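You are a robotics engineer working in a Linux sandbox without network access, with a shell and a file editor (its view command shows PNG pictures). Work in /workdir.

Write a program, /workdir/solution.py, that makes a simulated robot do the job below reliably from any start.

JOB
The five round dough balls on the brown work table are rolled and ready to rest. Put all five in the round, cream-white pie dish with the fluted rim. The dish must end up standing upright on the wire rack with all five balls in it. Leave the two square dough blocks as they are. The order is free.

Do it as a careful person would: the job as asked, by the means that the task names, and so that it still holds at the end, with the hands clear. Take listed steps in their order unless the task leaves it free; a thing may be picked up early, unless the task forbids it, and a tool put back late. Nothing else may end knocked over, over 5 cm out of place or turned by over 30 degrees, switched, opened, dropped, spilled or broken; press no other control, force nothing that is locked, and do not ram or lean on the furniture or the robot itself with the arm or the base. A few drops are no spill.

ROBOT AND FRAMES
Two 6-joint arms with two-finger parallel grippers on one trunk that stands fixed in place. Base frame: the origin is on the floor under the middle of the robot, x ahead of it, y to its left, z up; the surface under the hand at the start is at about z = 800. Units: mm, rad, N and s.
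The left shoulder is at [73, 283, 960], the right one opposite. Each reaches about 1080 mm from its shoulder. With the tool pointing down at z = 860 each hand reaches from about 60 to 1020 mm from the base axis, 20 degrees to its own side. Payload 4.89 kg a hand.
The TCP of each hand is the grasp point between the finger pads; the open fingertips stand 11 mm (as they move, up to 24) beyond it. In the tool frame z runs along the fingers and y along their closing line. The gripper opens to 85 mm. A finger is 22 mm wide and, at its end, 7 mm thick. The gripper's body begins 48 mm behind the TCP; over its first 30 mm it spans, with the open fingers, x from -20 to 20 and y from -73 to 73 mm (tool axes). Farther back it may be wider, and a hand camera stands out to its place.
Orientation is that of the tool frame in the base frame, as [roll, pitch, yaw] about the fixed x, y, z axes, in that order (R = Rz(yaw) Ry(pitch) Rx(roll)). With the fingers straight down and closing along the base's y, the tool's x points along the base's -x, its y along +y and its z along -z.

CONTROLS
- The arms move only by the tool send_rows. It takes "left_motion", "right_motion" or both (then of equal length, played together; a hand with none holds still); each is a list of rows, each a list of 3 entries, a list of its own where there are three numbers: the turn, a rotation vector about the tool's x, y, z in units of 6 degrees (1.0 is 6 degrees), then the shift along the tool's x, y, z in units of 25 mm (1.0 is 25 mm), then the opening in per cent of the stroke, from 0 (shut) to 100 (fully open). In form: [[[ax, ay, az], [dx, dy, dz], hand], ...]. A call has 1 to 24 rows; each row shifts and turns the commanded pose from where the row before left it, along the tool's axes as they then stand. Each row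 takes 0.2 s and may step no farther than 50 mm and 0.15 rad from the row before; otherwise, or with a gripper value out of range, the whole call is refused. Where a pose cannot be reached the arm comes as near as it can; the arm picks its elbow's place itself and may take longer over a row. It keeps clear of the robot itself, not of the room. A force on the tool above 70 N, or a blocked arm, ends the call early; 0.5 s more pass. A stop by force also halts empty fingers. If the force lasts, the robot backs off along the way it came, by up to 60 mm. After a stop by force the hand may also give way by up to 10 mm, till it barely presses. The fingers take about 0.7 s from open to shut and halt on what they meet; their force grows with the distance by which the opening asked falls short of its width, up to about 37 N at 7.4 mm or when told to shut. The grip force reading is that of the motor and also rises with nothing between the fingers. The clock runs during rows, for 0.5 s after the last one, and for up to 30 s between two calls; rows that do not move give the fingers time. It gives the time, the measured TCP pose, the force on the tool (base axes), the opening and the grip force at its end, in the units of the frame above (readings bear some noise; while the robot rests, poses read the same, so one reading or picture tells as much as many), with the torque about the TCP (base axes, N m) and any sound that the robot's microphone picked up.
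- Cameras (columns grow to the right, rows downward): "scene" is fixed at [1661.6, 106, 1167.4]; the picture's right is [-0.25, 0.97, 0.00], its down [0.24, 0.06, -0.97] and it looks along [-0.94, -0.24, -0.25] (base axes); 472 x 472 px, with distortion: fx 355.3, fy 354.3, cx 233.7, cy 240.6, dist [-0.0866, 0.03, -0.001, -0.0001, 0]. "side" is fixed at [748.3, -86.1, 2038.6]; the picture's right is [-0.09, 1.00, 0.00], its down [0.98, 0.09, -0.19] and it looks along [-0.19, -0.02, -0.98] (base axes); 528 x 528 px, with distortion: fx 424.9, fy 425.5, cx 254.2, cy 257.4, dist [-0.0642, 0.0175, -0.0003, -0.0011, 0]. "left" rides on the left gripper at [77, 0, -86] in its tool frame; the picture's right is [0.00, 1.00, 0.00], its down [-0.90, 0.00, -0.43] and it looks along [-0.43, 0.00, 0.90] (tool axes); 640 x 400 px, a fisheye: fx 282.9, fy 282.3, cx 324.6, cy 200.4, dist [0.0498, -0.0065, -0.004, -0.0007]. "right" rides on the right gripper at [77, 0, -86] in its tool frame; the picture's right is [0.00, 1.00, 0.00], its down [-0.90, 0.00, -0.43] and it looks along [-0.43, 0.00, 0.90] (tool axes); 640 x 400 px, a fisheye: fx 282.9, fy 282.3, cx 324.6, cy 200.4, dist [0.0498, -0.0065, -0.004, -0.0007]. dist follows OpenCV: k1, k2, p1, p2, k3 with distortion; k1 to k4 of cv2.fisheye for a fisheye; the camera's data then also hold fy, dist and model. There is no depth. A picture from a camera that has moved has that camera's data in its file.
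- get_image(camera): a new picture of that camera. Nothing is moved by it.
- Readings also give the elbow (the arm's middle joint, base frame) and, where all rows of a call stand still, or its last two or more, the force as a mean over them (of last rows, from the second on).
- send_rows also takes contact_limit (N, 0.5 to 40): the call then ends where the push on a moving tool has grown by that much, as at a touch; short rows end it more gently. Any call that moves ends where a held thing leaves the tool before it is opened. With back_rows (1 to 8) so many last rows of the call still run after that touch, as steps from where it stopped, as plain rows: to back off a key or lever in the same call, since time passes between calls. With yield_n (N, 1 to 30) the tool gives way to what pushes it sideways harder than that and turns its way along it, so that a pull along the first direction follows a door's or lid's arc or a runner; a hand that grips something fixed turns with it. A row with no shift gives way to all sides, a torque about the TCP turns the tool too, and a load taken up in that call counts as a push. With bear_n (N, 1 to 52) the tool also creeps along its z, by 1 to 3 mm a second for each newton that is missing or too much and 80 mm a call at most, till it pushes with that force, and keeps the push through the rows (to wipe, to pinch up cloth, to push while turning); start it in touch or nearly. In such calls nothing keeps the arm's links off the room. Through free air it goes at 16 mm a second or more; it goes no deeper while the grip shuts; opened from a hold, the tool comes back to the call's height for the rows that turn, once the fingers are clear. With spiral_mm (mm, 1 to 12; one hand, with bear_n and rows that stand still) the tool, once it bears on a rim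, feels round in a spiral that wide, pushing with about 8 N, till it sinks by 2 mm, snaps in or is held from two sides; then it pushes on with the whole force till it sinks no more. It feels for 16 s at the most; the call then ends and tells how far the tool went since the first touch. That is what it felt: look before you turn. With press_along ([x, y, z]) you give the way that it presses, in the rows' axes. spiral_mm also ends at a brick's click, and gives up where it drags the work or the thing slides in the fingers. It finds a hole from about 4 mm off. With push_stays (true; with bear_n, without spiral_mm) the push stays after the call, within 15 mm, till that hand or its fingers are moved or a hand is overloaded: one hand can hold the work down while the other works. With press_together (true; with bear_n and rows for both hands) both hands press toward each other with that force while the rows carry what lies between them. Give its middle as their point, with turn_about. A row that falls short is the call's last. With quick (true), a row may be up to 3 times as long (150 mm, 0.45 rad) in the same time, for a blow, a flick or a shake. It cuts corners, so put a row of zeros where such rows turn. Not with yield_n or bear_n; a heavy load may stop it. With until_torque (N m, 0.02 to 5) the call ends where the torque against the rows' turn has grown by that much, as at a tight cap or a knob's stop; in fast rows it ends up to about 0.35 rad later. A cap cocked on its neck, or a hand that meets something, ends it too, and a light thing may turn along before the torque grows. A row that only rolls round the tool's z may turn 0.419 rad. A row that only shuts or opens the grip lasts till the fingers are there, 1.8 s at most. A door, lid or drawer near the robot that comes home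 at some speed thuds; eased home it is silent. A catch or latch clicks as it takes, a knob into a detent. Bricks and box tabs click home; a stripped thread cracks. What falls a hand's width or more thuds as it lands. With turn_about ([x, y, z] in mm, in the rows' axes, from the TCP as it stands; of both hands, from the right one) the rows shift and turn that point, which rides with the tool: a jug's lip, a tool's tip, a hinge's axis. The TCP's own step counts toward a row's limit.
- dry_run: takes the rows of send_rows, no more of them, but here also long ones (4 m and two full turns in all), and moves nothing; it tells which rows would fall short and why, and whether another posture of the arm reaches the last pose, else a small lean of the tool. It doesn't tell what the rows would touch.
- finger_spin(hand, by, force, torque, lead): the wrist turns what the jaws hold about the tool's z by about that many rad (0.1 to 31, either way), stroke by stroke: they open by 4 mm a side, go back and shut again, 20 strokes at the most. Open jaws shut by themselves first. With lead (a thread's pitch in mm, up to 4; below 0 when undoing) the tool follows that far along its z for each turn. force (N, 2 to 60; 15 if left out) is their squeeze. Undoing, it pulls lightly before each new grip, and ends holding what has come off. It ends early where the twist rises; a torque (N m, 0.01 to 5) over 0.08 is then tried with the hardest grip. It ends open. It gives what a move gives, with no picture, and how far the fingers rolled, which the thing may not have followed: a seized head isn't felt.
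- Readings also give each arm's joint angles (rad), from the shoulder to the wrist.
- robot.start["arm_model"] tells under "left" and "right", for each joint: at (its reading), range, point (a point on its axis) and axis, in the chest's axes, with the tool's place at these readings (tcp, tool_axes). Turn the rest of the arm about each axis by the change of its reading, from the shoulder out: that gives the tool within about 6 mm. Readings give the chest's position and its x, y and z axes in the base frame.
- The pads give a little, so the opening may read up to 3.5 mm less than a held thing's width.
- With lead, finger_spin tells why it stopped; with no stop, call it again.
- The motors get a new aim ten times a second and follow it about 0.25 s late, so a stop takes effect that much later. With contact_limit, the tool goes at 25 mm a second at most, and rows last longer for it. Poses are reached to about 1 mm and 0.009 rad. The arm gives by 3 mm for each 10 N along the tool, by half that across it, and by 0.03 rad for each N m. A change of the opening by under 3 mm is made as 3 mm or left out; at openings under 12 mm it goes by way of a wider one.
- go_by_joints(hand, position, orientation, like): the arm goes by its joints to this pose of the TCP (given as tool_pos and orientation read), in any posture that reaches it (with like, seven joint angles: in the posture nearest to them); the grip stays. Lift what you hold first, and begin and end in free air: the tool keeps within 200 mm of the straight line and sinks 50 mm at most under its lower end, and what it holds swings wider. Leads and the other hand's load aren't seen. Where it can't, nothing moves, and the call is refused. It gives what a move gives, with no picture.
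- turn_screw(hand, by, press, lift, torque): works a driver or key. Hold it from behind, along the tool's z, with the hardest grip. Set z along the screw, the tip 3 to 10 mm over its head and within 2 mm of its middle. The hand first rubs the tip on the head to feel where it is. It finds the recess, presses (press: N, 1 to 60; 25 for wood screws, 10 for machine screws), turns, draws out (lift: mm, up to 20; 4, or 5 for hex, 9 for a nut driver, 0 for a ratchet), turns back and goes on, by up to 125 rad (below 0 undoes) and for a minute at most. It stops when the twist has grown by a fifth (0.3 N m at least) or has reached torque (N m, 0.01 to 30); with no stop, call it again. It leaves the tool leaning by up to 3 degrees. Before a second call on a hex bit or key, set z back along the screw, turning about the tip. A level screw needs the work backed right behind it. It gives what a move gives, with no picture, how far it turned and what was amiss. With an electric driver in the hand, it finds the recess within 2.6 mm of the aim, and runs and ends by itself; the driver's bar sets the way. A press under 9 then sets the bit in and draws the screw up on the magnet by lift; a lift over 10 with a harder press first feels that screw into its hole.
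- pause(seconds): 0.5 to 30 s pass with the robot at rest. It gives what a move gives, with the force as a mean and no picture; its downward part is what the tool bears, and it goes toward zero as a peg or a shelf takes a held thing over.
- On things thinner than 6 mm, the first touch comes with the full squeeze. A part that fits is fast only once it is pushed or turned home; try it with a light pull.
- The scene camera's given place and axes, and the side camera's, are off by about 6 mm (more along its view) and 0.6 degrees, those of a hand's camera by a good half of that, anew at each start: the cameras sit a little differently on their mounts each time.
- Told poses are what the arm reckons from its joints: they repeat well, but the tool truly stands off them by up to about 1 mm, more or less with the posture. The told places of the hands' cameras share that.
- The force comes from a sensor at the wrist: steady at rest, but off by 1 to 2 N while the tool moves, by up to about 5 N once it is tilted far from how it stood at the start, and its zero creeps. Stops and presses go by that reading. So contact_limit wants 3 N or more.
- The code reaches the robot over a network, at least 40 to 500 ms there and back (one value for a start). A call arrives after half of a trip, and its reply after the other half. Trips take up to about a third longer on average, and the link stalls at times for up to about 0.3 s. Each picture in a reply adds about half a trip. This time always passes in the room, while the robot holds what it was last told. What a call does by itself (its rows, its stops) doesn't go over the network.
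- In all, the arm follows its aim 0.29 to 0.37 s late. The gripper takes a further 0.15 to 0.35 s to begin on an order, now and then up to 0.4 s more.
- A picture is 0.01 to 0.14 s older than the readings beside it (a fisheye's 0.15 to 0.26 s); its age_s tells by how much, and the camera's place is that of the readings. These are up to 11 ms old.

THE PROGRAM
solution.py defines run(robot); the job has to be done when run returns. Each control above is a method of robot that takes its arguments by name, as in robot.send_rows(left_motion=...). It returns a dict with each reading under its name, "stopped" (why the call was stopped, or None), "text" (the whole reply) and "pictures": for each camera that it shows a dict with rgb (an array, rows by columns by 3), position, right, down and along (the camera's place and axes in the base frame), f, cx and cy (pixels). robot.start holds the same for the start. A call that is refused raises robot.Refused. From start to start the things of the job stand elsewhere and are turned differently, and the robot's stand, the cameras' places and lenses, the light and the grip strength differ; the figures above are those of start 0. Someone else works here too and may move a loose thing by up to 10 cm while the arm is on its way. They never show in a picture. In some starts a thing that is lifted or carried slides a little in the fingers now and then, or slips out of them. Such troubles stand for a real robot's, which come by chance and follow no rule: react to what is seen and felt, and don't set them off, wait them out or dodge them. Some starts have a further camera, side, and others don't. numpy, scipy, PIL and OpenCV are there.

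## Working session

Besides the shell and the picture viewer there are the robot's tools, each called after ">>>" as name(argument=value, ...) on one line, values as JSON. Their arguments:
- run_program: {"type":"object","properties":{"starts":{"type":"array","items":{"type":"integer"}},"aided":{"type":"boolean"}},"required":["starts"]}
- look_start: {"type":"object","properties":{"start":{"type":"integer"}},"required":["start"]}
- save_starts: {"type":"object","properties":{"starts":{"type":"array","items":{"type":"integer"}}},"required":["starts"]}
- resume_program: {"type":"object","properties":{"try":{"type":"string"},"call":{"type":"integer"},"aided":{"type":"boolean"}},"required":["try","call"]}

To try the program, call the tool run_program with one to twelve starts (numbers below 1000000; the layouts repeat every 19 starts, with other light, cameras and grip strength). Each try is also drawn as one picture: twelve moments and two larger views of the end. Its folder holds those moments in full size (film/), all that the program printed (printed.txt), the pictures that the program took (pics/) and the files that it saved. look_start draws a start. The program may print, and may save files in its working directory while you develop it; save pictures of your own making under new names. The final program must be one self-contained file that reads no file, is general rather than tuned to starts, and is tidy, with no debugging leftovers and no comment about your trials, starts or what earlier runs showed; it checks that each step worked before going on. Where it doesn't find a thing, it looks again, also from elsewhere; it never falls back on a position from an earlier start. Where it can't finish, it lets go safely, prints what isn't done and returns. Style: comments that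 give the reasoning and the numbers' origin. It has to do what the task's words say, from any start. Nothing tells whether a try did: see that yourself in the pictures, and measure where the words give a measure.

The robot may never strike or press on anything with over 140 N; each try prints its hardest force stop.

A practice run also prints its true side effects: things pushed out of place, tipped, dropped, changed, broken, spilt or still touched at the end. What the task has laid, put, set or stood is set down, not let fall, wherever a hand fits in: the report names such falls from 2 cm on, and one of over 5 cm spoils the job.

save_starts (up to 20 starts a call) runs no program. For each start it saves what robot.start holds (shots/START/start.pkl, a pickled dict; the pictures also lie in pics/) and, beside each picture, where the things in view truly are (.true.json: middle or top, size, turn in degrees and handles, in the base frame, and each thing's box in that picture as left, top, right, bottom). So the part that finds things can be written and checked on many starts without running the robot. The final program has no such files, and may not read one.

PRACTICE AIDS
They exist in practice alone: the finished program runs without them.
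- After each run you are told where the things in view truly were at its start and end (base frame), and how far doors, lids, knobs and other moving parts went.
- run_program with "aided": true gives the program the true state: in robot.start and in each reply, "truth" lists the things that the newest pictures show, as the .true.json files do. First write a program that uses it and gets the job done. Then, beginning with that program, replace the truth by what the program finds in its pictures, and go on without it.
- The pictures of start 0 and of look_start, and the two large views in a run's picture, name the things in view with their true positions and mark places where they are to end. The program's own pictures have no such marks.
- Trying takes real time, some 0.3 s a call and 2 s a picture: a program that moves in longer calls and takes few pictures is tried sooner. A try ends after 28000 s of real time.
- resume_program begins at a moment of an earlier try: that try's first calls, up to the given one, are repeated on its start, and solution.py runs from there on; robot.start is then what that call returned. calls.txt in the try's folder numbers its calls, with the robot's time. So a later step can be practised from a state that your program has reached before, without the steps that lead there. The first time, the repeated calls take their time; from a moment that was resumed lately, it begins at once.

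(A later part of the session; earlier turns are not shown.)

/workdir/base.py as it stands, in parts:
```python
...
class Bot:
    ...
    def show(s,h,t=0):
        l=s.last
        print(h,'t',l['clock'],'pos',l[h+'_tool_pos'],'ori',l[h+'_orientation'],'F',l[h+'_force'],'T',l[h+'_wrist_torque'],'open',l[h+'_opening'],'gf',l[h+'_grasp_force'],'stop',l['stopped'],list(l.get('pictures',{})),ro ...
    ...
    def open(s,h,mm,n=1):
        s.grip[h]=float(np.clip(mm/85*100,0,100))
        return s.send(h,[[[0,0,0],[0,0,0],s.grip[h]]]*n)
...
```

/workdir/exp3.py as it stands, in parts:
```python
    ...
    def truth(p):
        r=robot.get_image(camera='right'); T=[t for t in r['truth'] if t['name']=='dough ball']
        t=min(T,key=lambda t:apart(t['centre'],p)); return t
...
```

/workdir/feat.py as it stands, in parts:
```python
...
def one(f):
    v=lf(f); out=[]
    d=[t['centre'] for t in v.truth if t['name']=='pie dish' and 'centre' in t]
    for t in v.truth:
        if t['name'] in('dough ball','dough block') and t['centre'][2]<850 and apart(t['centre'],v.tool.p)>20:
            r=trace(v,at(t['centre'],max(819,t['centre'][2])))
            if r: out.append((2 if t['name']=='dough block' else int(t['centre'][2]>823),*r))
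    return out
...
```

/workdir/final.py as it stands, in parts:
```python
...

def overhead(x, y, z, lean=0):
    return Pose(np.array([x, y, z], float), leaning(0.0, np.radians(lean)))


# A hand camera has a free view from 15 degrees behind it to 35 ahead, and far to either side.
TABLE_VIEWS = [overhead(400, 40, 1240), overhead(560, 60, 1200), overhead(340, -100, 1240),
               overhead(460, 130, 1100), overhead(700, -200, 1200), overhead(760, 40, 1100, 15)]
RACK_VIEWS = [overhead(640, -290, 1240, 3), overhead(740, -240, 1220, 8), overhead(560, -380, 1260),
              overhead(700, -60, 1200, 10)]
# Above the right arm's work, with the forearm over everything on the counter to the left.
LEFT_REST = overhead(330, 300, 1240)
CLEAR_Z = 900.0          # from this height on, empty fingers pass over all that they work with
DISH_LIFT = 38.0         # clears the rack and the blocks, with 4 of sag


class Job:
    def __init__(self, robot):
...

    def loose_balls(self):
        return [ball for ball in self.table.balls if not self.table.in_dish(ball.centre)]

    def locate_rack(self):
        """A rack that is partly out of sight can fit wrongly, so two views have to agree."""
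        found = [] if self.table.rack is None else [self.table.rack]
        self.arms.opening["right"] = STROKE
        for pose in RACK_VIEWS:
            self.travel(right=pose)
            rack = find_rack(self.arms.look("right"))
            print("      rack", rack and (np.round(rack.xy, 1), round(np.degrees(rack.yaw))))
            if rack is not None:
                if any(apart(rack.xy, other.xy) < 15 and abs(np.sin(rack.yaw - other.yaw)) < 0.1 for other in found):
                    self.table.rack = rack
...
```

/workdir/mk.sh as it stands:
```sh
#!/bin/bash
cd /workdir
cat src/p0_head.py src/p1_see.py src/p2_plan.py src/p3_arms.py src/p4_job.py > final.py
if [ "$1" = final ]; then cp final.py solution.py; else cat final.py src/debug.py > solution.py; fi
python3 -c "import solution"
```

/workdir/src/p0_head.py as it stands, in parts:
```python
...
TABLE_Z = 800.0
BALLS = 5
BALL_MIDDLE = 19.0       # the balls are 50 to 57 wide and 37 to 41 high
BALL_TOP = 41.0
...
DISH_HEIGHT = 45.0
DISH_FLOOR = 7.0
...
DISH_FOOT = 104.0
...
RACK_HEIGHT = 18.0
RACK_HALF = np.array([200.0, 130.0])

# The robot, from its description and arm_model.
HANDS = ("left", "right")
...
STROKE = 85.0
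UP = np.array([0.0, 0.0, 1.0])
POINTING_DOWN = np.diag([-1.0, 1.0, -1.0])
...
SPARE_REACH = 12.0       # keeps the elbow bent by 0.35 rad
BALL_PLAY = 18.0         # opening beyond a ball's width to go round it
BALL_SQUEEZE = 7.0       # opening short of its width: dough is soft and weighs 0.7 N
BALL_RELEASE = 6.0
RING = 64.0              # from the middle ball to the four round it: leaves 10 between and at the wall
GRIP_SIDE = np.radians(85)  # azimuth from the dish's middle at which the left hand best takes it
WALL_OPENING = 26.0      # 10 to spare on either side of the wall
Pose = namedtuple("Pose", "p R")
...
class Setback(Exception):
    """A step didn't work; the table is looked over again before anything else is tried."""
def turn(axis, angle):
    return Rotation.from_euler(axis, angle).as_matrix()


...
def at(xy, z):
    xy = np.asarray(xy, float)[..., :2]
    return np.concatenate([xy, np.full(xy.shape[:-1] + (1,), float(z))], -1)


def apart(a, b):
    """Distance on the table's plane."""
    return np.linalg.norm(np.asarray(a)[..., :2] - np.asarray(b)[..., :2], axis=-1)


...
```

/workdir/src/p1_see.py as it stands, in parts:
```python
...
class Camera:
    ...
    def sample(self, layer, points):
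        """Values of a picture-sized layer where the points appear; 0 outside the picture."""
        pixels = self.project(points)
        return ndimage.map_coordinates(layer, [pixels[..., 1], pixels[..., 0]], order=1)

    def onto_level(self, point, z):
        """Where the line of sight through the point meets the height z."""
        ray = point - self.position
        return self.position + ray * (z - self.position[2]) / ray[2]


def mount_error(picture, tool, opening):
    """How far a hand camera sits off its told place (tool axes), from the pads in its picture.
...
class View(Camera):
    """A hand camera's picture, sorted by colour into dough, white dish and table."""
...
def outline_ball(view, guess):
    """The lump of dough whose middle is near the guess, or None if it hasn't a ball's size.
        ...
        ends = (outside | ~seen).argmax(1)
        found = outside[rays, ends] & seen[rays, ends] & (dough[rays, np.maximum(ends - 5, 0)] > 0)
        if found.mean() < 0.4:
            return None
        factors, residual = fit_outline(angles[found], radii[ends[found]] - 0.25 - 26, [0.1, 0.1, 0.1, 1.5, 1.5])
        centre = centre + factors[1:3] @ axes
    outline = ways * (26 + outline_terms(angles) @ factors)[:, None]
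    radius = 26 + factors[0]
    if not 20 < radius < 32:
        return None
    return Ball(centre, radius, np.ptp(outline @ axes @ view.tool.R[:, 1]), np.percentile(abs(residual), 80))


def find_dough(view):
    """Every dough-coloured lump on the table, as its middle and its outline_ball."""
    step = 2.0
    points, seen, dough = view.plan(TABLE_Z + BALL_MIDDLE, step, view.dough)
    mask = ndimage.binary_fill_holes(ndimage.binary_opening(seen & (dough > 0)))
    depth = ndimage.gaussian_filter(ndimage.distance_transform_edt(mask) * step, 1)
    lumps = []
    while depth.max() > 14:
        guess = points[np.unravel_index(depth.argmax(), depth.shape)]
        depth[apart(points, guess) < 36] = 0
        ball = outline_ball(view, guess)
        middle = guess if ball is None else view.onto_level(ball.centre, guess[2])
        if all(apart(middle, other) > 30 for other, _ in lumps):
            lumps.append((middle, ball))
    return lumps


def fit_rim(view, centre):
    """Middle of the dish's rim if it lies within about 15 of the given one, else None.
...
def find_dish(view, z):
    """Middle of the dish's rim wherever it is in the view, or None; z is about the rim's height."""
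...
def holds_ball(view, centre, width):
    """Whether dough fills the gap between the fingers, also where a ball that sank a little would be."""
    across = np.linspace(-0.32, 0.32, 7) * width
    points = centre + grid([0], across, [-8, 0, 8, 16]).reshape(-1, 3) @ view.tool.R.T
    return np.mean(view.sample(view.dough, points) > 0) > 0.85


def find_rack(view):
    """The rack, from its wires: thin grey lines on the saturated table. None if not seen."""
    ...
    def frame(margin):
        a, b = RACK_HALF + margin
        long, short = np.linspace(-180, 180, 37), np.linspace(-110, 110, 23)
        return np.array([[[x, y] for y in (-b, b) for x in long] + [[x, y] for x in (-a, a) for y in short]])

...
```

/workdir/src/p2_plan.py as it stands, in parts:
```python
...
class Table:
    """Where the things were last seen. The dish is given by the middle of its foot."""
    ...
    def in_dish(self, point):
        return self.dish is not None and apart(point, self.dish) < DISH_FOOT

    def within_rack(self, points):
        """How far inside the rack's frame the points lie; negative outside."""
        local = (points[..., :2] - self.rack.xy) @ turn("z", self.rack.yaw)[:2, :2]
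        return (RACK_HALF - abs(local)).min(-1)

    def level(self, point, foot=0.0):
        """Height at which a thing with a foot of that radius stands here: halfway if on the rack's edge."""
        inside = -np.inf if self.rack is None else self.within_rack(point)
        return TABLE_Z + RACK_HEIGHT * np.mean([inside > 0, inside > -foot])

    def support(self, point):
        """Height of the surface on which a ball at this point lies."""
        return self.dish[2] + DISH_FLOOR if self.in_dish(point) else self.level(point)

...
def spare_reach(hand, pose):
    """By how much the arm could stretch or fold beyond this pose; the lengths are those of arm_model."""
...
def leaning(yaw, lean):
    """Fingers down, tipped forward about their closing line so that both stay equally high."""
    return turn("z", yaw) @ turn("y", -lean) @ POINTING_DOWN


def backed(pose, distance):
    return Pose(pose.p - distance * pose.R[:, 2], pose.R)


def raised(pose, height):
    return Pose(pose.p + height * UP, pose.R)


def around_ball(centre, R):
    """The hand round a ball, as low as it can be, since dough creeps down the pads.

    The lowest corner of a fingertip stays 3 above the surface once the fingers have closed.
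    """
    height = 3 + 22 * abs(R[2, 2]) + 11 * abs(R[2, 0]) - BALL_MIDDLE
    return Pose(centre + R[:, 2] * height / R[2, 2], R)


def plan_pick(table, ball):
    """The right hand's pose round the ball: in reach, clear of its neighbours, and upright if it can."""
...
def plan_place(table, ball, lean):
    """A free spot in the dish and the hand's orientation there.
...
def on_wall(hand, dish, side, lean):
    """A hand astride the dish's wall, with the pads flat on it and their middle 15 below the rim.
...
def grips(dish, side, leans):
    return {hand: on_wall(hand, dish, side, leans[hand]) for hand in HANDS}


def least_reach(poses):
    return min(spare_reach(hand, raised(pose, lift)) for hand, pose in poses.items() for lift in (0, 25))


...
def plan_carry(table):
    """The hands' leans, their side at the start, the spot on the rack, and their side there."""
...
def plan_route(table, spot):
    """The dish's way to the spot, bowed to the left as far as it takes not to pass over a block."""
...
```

```bash
cd /workdir && cp -r src v/src_old_$(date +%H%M) && python3 - <<'E'
import re
p='src/p0_head.py'; s=open(p).read()
s=s.replace("""BALL_SQUEEZE = 7.0       # opening short of its width: dough is soft and weighs 0.7 N
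BALL_RELEASE = 6.0
""","""BALL_RELEASE = 6.0       # the same to let it go, between other balls
""")
s=s.replace("""RACK_HALF = np.array([200.0, 130.0])
""","""RACK_HALF = np.array([200.0, 130.0])
WORK_EDGE = -520.0       # to the right of this y stand the scale and the tools
""")
open(p,'w').write(s)

p='src/p1_see.py'; s=open(p).read()
s=s.replace("    if not 20 < radius < 32:","    if not 23 < radius < 32:")
s=s.replace("""        if all(apart(middle, other) > 30 for other, _ in lumps):""","""        if middle[1] > WORK_EDGE and all(apart(middle, other) > 30 for other, _ in lumps):""")
open(p,'w').write(s)

p='src/p2_plan.py'; s=open(p).read()
s=s.replace('''    def within_rack(self, points):''','''    def loose_balls(self):
        """The balls still to be fetched, the nearest to the dish first."""
        loose = [ball for ball in self.balls if not self.in_dish(ball.centre)]
        roundest = sorted(loose, key=lambda ball: ball.flaw)[:max(BALLS - len(self.balls) + len(loose), 0)]
        return sorted(roundest, key=lambda ball: apart(ball.centre, self.dish))

    def move_dish(self, place):
        """The dish stands elsewhere now, and the balls in it have gone along."""
        self.balls = [ball._replace(centre=ball.centre + place - self.dish) if self.in_dish(ball.centre) else ball
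                      for ball in self.balls]
        self.dish = place

    def within_rack(self, points):''')
s=s.replace('''        """Height at which a thing with a foot of that radius stands here: halfway if on the rack's edge."""
        inside = -np.inf if self.rack is None else self.within_rack(point)
        return TABLE_Z + RACK_HEIGHT * np.mean([inside > 0, inside > -foot])
''','''        """Height of the middle of a foot of that radius here; beside the rack it rests aslant on its edge."""
        outside = np.inf if self.rack is None else -self.within_rack(point)
        if outside >= foot:
            return TABLE_Z
        return TABLE_Z + RACK_HEIGHT * (foot / (foot + outside) if outside > 0 else 1)
''')
s=s.replace('''def around_ball(centre, R):''','''def overhead(x, y, z, lean=0):
    return Pose(np.array([x, y, z], float), leaning(0.0, np.radians(lean)))


def plan_view(point):
    """A pose from which the right hand's camera looks down on the point, as steeply as the arm reaches."""
    poses = [overhead(point[0] - back, point[1], 1150, back / 20) for back in range(40, 400, 40)]
    return next((pose for pose in poses if spare_reach("right", pose) > 2 * SPARE_REACH), poses[-1])


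def pinch_opening(ball):
    """Dough holds by being dented: 8 for a small ball, 11 for a big and heavier one. More leaves flats."""
    return 0.55 * ball.width + 15


def around_ball(centre, R):''')
open(p,'w').write(s)
E
cat > src/p3_arms.py <<'E'


# ---------------------------------------------------------------- moving

def between(start, goal, share):
    """A pose on the straight way. Turns go by way of pointing down, never round the wrist's limit."""
    first, last = (Rotation.from_matrix(pose.R @ POINTING_DOWN).as_rotvec() for pose in (start, goal))
    return Pose(start.p + share * (goal.p - start.p),
                Rotation.from_rotvec(first + share * (last - first)).as_matrix() @ POINTING_DOWN)


class Arms:
    """Both arms, moved to poses in the base frame.

    Rows are steps from the commanded pose, which is kept in aim. For a free hand it is the
    measured pose. Loaded hands give way, so theirs is reckoned along until a stop resets it.
    """

    def __init__(self, robot):
        self.robot = robot
        self.reading = robot.start
        self.loaded = False
        self.aim = {hand: self.pose(hand) for hand in HANDS}
        self.opening = dict.fromkeys(HANDS, STROKE)
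        self.mount = {hand: mount_error(robot.start["pictures"][hand], self.pose(hand), self.gap(hand))
                      for hand in HANDS}

    def pose(self, hand):
        return Pose(np.array(self.reading[f"{hand}_tool_pos"], float),
                    Rotation.from_euler("xyz", self.reading[f"{hand}_orientation"]).as_matrix())

    def gap(self, hand):
        return float(self.reading[f"{hand}_opening"])

    def force(self, hand):
        return np.array(self.reading[f"{hand}_force"], float)

    def send(self, paths, **guards):
        """Play one pose a row for each hand in paths; tells why the call was stopped, or None."""
        motions = {}
        for hand, path in paths.items():
            motions[f"{hand}_motion"] = [
                [(Rotation.from_matrix(a.R.T @ b.R).as_rotvec(degrees=True) / 6).tolist(),
                 (a.R.T @ (b.p - a.p) / 25).tolist(), 100 * self.opening[hand] / STROKE]
                for a, b in zip([self.aim[hand]] + path, path)]
        try:
            self.reading = self.robot.send_rows(**motions, **guards)
        except self.robot.Refused as refusal:
            return f"refused: {refusal}"
        stopped = self.reading["stopped"]
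        if not stopped and any(np.linalg.norm(self.pose(hand).p - path[-1].p) > 15 for hand, path in paths.items()):
            stopped = "an arm fell short"
        if self.loaded and not stopped:
            self.aim.update({hand: path[-1] for hand, path in paths.items()})
        else:
            self.aim = {hand: self.pose(hand) for hand in HANDS}
        return stopped

    def follow(self, way, speed, **guards):
        """Go along way(share), which gives each hand's pose, easing in and out; speed is the peak in mm/s."""
        marks = [way(share) for share in np.linspace(0, 1, 21)]
        # A turn counts as a move on a 300 mm arm, so that 225 mm/s keeps both limits of a row.
        length = 20 * max(max(np.linalg.norm(b[hand].p - a[hand].p),
                              300 * Rotation.from_matrix(a[hand].R.T @ b[hand].R).magnitude())
                          for a, b in zip(marks, marks[1:]) for hand in a)
        rows = max(np.ceil(1.5 * length / (0.2 * speed)), 2)
        calls = int(np.ceil(rows / 24))
        phase = np.linspace(0, 1, int(np.ceil(rows / calls)) + 1)[1:]
        for call in range(calls):
            poses = [way((call + share) / calls) for share in phase ** 2 * (3 - 2 * phase)]
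            stopped = self.send({hand: [pose[hand] for pose in poses] for hand in poses[0]}, **guards)
            if stopped:
                return stopped
        return None

    def try_move(self, goals, speed=220, **guards):
        """Go straight to each hand's goal; tells why that was stopped, or None."""
        starts = dict(self.aim)
        return self.follow(lambda share: {hand: between(starts[hand], goal, share) for hand, goal in goals.items()},
                           speed, **guards)

    def move(self, goals, speed=220):
        stopped = self.try_move(goals, speed)
        if stopped:
            raise Setback(f"a move was stopped ({stopped})")

    def feel_to(self, goals, limit, slack):
        """Go slowly to the goals, stopping at a touch of limit N; one within slack of them is no harm."""
        stopped = self.try_move(goals, 60, contact_limit=limit)
        if stopped and any(np.linalg.norm(self.pose(hand).p - goal.p) > slack for hand, goal in goals.items()):
            raise Setback(f"a hand didn't get down to its place ({stopped})")

    def grip(self, rows=4, **openings):
        """Set the openings; four rows outlast the gripper's delay of up to 0.75 s."""
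        self.opening.update({hand: float(np.clip(opening, 0, STROKE)) for hand, opening in openings.items()})
        return self.send({hand: [self.aim[hand]] * rows for hand in openings})

    def look(self, hand):
        picture = self.robot.get_image(camera=hand)["pictures"][hand]
        if self.mount[hand] is None:
            self.mount[hand] = mount_error(picture, self.pose(hand), self.gap(hand))
        mount = np.zeros(3) if self.mount[hand] is None else self.mount[hand]
        return View(picture, self.pose(hand), self.gap(hand), mount)
E
cat > src/p4_job.py <<'E'


# ---------------------------------------------------------------- the job

# A hand camera has a free view from 15 degrees behind it to 35 ahead, and far to either side.
TABLE_VIEWS = [overhead(400, 40, 1240), overhead(560, 60, 1200), overhead(340, -100, 1240),
               overhead(460, 130, 1100), overhead(700, -200, 1200), overhead(760, 40, 1100, 15)]
RACK_VIEWS = [overhead(640, -290, 1240, 3), overhead(740, -240, 1220, 8), overhead(560, -380, 1260),
              overhead(700, -60, 1200, 10)]
# Above the right arm's work, with the forearm over everything on the counter to the left.
LEFT_REST = overhead(330, 300, 1240)
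CLEAR_Z = 900.0          # from this height on, empty fingers pass over all that they work with
HOVER = 85.0             # from here a hand camera sees what is to be gripped, and the fingers are clear
DISH_LIFT = 38.0         # clears the rack and the blocks, with 4 of sag
SETBACKS = 12


class Job:
    def __init__(self, robot):
        self.arms = Arms(robot)
        self.table = Table()

    def travel(self, **goals):
        """Bring empty hands to their goals, first rising clear if they are low."""
        aim = self.arms.aim
        low = {hand: raised(aim[hand], CLEAR_Z - aim[hand].p[2]) for hand in goals if aim[hand].p[2] < CLEAR_Z - 15}
        if low:
            self.arms.move(low, 120)
        self.arms.move(goals)

    def look_from(self, pose):
        self.arms.opening["right"] = STROKE
        self.travel(right=pose)
        return self.arms.look("right")

    def see_dish(self, view):
        """The middle of the dish's foot as this view shows it, or None."""
        table = self.table
        rim = None if table.dish is None else fit_rim(view, table.dish + DISH_HEIGHT * UP)
        if rim is None:
            rim = find_dish(view, (TABLE_Z if table.dish is None else table.dish[2]) + DISH_HEIGHT)
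        if rim is None:
            return None
        level = table.level(rim, DISH_FOOT)
        return at(view.onto_level(rim, level + DISH_HEIGHT), level)

    def see_dough(self, view):
        """Bring the balls and blocks up to date with a view; gives the balls that it shows."""
        table = self.table
        balls, others = [], []
        for middle, ball in find_dough(view):
            # A ball strays from an oval by up to 1.5 and a square block by 2.3 or more.
            # In the dish there are no blocks, but neighbours blur the outline.
            if ball is not None and ball.flaw < (3.0 if table.in_dish(middle) else 1.9):
                balls.append(ball._replace(centre=view.onto_level(ball.centre, table.support(middle) + BALL_MIDDLE)))
            else:
                others.append(middle)

        def remains(point, fresh):
            """Not seen anew, but hidden or still showing as dough; otherwise it has been moved."""
            showing = view.sample(view.seen, point[None])[0] < 0.99 or view.sample(view.dough, point[None])[0] > 0
            return showing and all(apart(point, other) > 35 for other in fresh)

        table.balls = balls + [old for old in table.balls if remains(old.centre, [new.centre for new in balls])]
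        table.blocks = [block for block in others + [old for old in table.blocks if remains(old, others)]
                        if not table.in_dish(block) and all(apart(block, ball.centre) > 35 for ball in table.balls)]
        return balls

    def survey(self):
        """Look from one place after another until the dish and all five balls are found."""
        table = self.table
        views = TABLE_VIEWS
        if table.dish is not None and not table.loose_balls():
            views = [plan_view(table.dish)] + views
        table.balls, dish = [], None
        for pose in views:
            view = self.look_from(pose)
            if dish is None:
                dish = self.see_dish(view)
                table.dish = table.dish if dish is None else dish
            self.see_dough(view)
            if dish is not None and len(table.balls) >= BALLS:
                return
        if dish is None:
            raise Setback("the dish is not to be seen")

    def locate_rack(self):
        """A rack that is partly out of sight can fit wrongly, so two views have to agree."""
        found = [] if self.table.rack is None else [self.table.rack]
        for pose in RACK_VIEWS:
            view = self.look_from(pose)
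            rack = find_rack(view)
            if rack is not None:
                if any(apart(rack.xy, other.xy) < 15 and abs(np.sin(rack.yaw - other.yaw)) < 0.1 for other in found):
                    self.table.rack = rack
                    return view
                found.append(rack)
        raise Setback("the rack is not to be seen")

    def approach(self, ball):
        """Hover over the ball, following it if it has been moved; gives it as seen from there."""
        arms, table = self.arms, self.table
        for _ in range(4):
            lean, pose = plan_pick(table, ball)
            arms.opening["right"] = min(ball.width + BALL_PLAY, STROKE)
            self.travel(right=backed(pose, HOVER))
            expected = ball.centre
            view = arms.look("right")
            dish = self.see_dish(view)
            if dish is not None and apart(dish, table.dish) > 20:
                table.move_dish(dish)
            near = [seen for seen in self.see_dough(view)
                    if apart(seen.centre, expected) < 125 and not table.in_dish(seen.centre)]
            if not near:
                raise Setback("a ball is no longer where it was")
            ball = min(near, key=lambda seen: apart(seen.centre, expected))
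            if apart(ball.centre, expected) < 12:
                return ball, lean, around_ball(ball.centre, pose.R)
        raise Setback("a ball doesn't stay in one place")

    def pinch(self, ball):
        """Close on the ball in two steps: fingers that come from afar overshoot and dent it too deep."""
        opening = pinch_opening(ball)
        self.arms.grip(rows=2, right=opening + 4)
        if self.arms.grip(right=opening):
            # The dough gave way and no longer presses on the pads.
            self.arms.grip(right=opening - 3)

    def fetch(self, ball):
        """Take one ball from the table and set it down in the dish."""
        arms, table = self.arms, self.table
        ball, lean, pose = self.approach(ball)
        # Planned before the ball is in the hand, where every second lets it creep down.
        spot, R = plan_place(table, ball, lean)
        arms.feel_to({"right": pose}, limit=5, slack=4)
        close = outline_ball(arms.look("right"), ball.centre)
        if close is None or np.linalg.norm(close.centre - ball.centre) > 7:
            raise Setback("the ball isn't between the fingers")
        self.pinch(ball)
        table.balls = [other for other in table.balls if other is not ball]
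        hold = pose.R.T @ (ball.centre - pose.p)
        # Just high enough to pass over the rim and other balls after sinking 8 in the fingers.
        height = pose.p[2] + table.dish[2] + DISH_FLOOR + BALL_TOP + 10 + BALL_MIDDLE - ball.centre[2]

        def in_hand(view):
            return holds_ball(view, view.tool.p + view.tool.R @ hold, arms.gap("right"))

        def carry_to(goal, speed):
            arms.move({"right": Pose(at(goal.p, height), goal.R)}, speed)
            view = arms.look("right")
            if not in_hand(view):
                raise Setback("the ball isn't in the hand")
            return view

        try:
            carry_to(pose, 110)
            for _ in range(4):
                dish = self.see_dish(carry_to(around_ball(spot, R), 170))
                if dish is None:
                    raise Setback("the dish is no longer under the ball")
                shift = dish - table.dish
                table.move_dish(dish)
                if np.linalg.norm(shift) < 10:
                    break
                spot, R = plan_place(table, ball, lean)
            else:
                raise Setback("the dish doesn't stay in one place")
            arms.feel_to({"right": around_ball(spot + shift, R)}, limit=5, slack=8)
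            table.balls.append(ball._replace(centre=spot + shift))
        except Setback:
            # The ball goes back to where it lay. Either way it counts as loose, so it is looked for.
            table.balls.append(ball)
            if in_hand(arms.look("right")):
                now = arms.aim["right"]
                for goal in (Pose(at(now.p, height), now.R), Pose(at(pose.p, height), pose.R)):
                    arms.try_move({"right": goal}, 170)
                arms.try_move({"right": pose}, 60, contact_limit=5)
            raise
        finally:
            arms.grip(right=ball.width + BALL_RELEASE)
            # Out between the neighbours before the fingers open any wider.
            arms.try_move({"right": raised(arms.aim["right"], CLEAR_Z - arms.aim["right"].p[2])}, 120)

    def reach_for_dish(self, side, leans):
        """Put both hands astride the dish's wall."""
        arms, table = self.arms, self.table
        arms.opening.update(left=WALL_OPENING, right=WALL_OPENING)
        self.travel(**{hand: raised(pose, HOVER) for hand, pose in grips(table.dish, side, leans).items()})
        # Each hand goes by its own camera, whose errors it shares.
        seen = {hand: self.see_dish(arms.look(hand)) for hand in HANDS}
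        found = [dish for dish in seen.values() if dish is not None]
        if not found:
            raise Setback("the dish is no longer where it was")
        if any(apart(dish, table.dish) > 12 for dish in found):
            table.move_dish(found[-1])
            raise Setback("the dish has been moved")
        poses = {hand: on_wall(hand, found[0] if seen[hand] is None else seen[hand], side, leans[hand])
                 for hand in HANDS}
        arms.move({hand: backed(pose, 42) for hand, pose in poses.items()}, 100)
        arms.feel_to(poses, limit=8, slack=12)

    def check_dish_held(self):
        """The wall reads 5 to 9 between the jaws; shut jaws read 0."""
        if not all(2.5 < self.arms.gap(hand) < 14 for hand in HANDS):
            raise Setback("a hand hasn't got the dish's wall")

    def load(self, unloaded):
        return {hand: unloaded[hand] - self.arms.force(hand)[2] for hand in HANDS}

    def set_dish_down(self, unloaded):
        """Lower the dish until whatever is under it bears it, and only then open."""
        arms = self.arms
        for _ in range(20):
            load = self.load(unloaded)
            if sum(load.values()) < 2.5:
                break
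            arms.try_move({hand: raised(arms.aim[hand], -3 * (load[hand] > -2)) for hand in HANDS})
        arms.loaded = False
        arms.grip(left=WALL_OPENING, right=WALL_OPENING)

    def carry_dish(self):
        """Carry the dish level between both hands and stand it on the rack."""
        arms, table = self.arms, self.table
        leans, side, spot, last_side = plan_carry(table)
        if least_reach(grips(spot, last_side, leans)) < 0:
            raise Setback("the rack is out of reach of both hands")
        route = plan_route(table, spot)
        try:
            self.reach_for_dish(side, leans)
            unloaded = {hand: arms.force(hand)[2] for hand in HANDS}
            try:
                arms.loaded = True
                arms.grip(left=0, right=0)
                self.check_dish_held()
                arms.move({hand: raised(arms.aim[hand], TABLE_Z + DISH_LIFT - table.dish[2]) for hand in HANDS}, 40)
                self.check_dish_held()
                if sum(self.load(unloaded).values()) < 8:
                    raise Setback("the dish hasn't come up")
                start = dict(arms.aim)

                def way(share):
                    R = turn("z", share * (last_side - side))
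                    return {hand: Pose(route(share) + R @ (pose.p - table.dish), R @ pose.R)
                            for hand, pose in start.items()}

                stopped = arms.follow(way, 100)
                if stopped:
                    raise Setback(f"the carry was stopped ({stopped})")
                self.check_dish_held()
            finally:
                self.set_dish_down(unloaded)
                middle = np.mean([arms.pose(hand).p for hand in HANDS], 0)
                table.move_dish(at(middle, table.level(middle, DISH_FOOT)))
        finally:
            # Back along the wall until the fingers are over the rim, then up.
            arms.try_move({hand: backed(arms.aim[hand], 60) for hand in HANDS}, 60)
            arms.try_move({hand: raised(backed(arms.aim[hand], 50), 90) for hand in HANDS})
            self.travel(left=LEFT_REST)

    def dish_on_rack(self):
        """The foot may stand over the frame by 15; its middle is then still 89 inside."""
        return self.table.within_rack(self.table.dish) > DISH_FOOT - 15

    def advance(self):
        """Look the table over and do the next thing; tells whether nothing was left to do."""
        table = self.table
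        if table.rack is None:
            self.travel(left=LEFT_REST)
            self.locate_rack()
        self.survey()
        if table.loose_balls():
            self.fetch(table.loose_balls()[0])
            return False
        self.see_dough(self.locate_rack())
        if table.loose_balls():
            return False
        if not self.dish_on_rack():
            self.carry_dish()
            return False
        return True

    def undone(self):
        """What the last pictures show to be left undone."""
        table = self.table
        inside = sum(table.in_dish(ball.centre) for ball in table.balls)
        left = [] if inside >= BALLS else [f"only {inside} of the {BALLS} balls are seen in the dish"]
        if table.dish is None or table.rack is None or not self.dish_on_rack():
            left.append("the dish isn't seen standing on the rack")
        return left

    def run(self):
        setbacks = 0
        # A step for each ball, one for the dish and one to check, and as many again for repeats.
        for _ in range(2 * (BALLS + 2) + SETBACKS):
            try:
                if self.advance():
                    break
            except Setback as setback:
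                print(f"Setback: {setback}.")
                setbacks += 1
                if setbacks == SETBACKS:
                    break
        low = {hand: raised(pose, 1000 - pose.p[2]) for hand, pose in self.arms.aim.items() if pose.p[2] < 1000}
        if low:
            self.arms.try_move(low, 120)
        left = self.undone()
        print("Not done: " + "; ".join(left) + "." if left else "Done: all five balls lie in the dish on the rack.")


def run(robot):
    Job(robot).run()
E
cat > src/debug.py <<'E'


import pickle as _pk, builtins as _b, traceback as _tb
_log = None
def _p(*a):
    global _log
    _log = _log or open('log.txt', 'w')
    _b.print(*a, file=_log, flush=True)
def print(*a):
    _p(*a); _b.print(*[str(x)[:150] for x in a])
def _r(v): return None if v is None else np.round(v, 1).tolist()

class _Spy:
    """Practice only: logs calls and the truth."""
    def __init__(s, r):
        s.r, s.start, s.Refused, s.known, s.job, s.n = r, r.start, r.Refused, {}, None, 0
        s.note(r.start)
    def note(s, rep):
        for t in rep.get('truth', []):
            if 'centre' not in t or t['name'] not in ('dough ball', 'dough block', 'pie dish', 'cooling rack'): continue
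            k = s.known.setdefault(t['name'], [])
            c = np.array(t['centre'])
            if not k or min(np.linalg.norm(c - o) for o in k) > 2.5:
                k.append(c); _p('      truth', t['name'], t['centre'], t.get('yaw'), t.get('tilt'))
    def send_rows(s, **kw):
        rep = s.r.send_rows(**kw); s.n += 1
        f = lambda v, d=0: ' '.join(f'{x:.{d}f}' for x in v)
        _p(f"   [{s.n}] t={rep['clock']:.1f}", *[f"{h[0].upper()} n{len(kw[h+'_motion'])} p({f(rep[h+'_tool_pos'],1)}) F({f(rep[h+'_force'],1)}) T({f(rep[h+'_wrist_torque'],2)}) o{rep[h+'_opening']}/{kw[h+'_motion'][-1][2]*.85:.1f} g{rep[h+'_grasp_force']}" for h in HANDS if h+'_motion' in kw], 'STOP '+str(rep['stopped']) if rep['stopped'] else '', *[l for l in rep['text'].split('\n') if 'sound' in l.lower() or 'heard' in l.lower()])
        s.note(rep); return rep
    def get_image(s, **kw):
        rep = s.r.get_image(**kw); s.n += 1
        a = s.job.arms; h = kw['camera']
        if h in HANDS:
            p = a.pose(h)
            _p(f'   [{s.n}] pic', h)
            _pk.dump(dict(picture=rep['pictures'][h], p=p.p, R=p.R, opening=a.gap(h), mount=a.mount[h], truth=rep.get('truth')), open(f'view{s.n:03d}_{h}.pkl', 'wb'))
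        s.note(rep); return rep
    def pause(s, **kw):
        rep = s.r.pause(**kw); s.n += 1; return rep

def _wrap(owner, name, show):
    f = owner[name] if isinstance(owner, dict) else getattr(owner, name)
    def g(*a, **k):
        r = f(*a, **k); _p('     ', name, show(r, *a)); return r
    if isinstance(owner, dict): owner[name] = g
    else: setattr(owner, name, g)
_wrap(Job, 'see_dish', lambda r, *a: _r(r))
_wrap(Job, 'see_dough', lambda r, j, v: ([(*np.round(b.centre[:2]).astype(int).tolist(), round(float(b.flaw), 1)) for b in r], 'known', len(j.table.balls), 'blocks', [np.round(b[:2]).astype(int).tolist() for b in j.table.blocks]))
_wrap(globals(), 'find_rack', lambda r, *a: r and (_r(r.xy), round(np.degrees(r.yaw))))
_wrap(globals(), 'plan_carry', lambda r, t: ({h: round(np.degrees(v)) for h, v in r[0].items()}, 'reach', round(least_reach(grips(t.dish, r[1], r[0]))), round(least_reach(grips(r[2], r[3], r[0]))), _r(r[2]), _r(np.degrees([r[1], r[3]]))))
_wrap(globals(), 'plan_place', lambda r, t, b, l: (_r(r[0]), 'width', _r(b.width), 'lean', round(np.degrees(l))))


def run(robot):
    spy = _Spy(robot)
    spy.job = Job(spy)
    spy.job.run()
E
./mk.sh && python3 -m pyflakes final.py 2>/dev/null; awk 'length>120' final.py; wc -l final.py
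```

```text
        found = ((view.sample(view.seen, points).min(1) > 0.99) & (light[rays, edges - 6] - light[rays, edges + 6] > 0.22)
        options.append((2 * min(gap, 6) + 4 * min(least_reach(poses) - SPARE_REACH, 0) - 4 * abs(side - GRIP_SIDE), side))
1013 final.py
```

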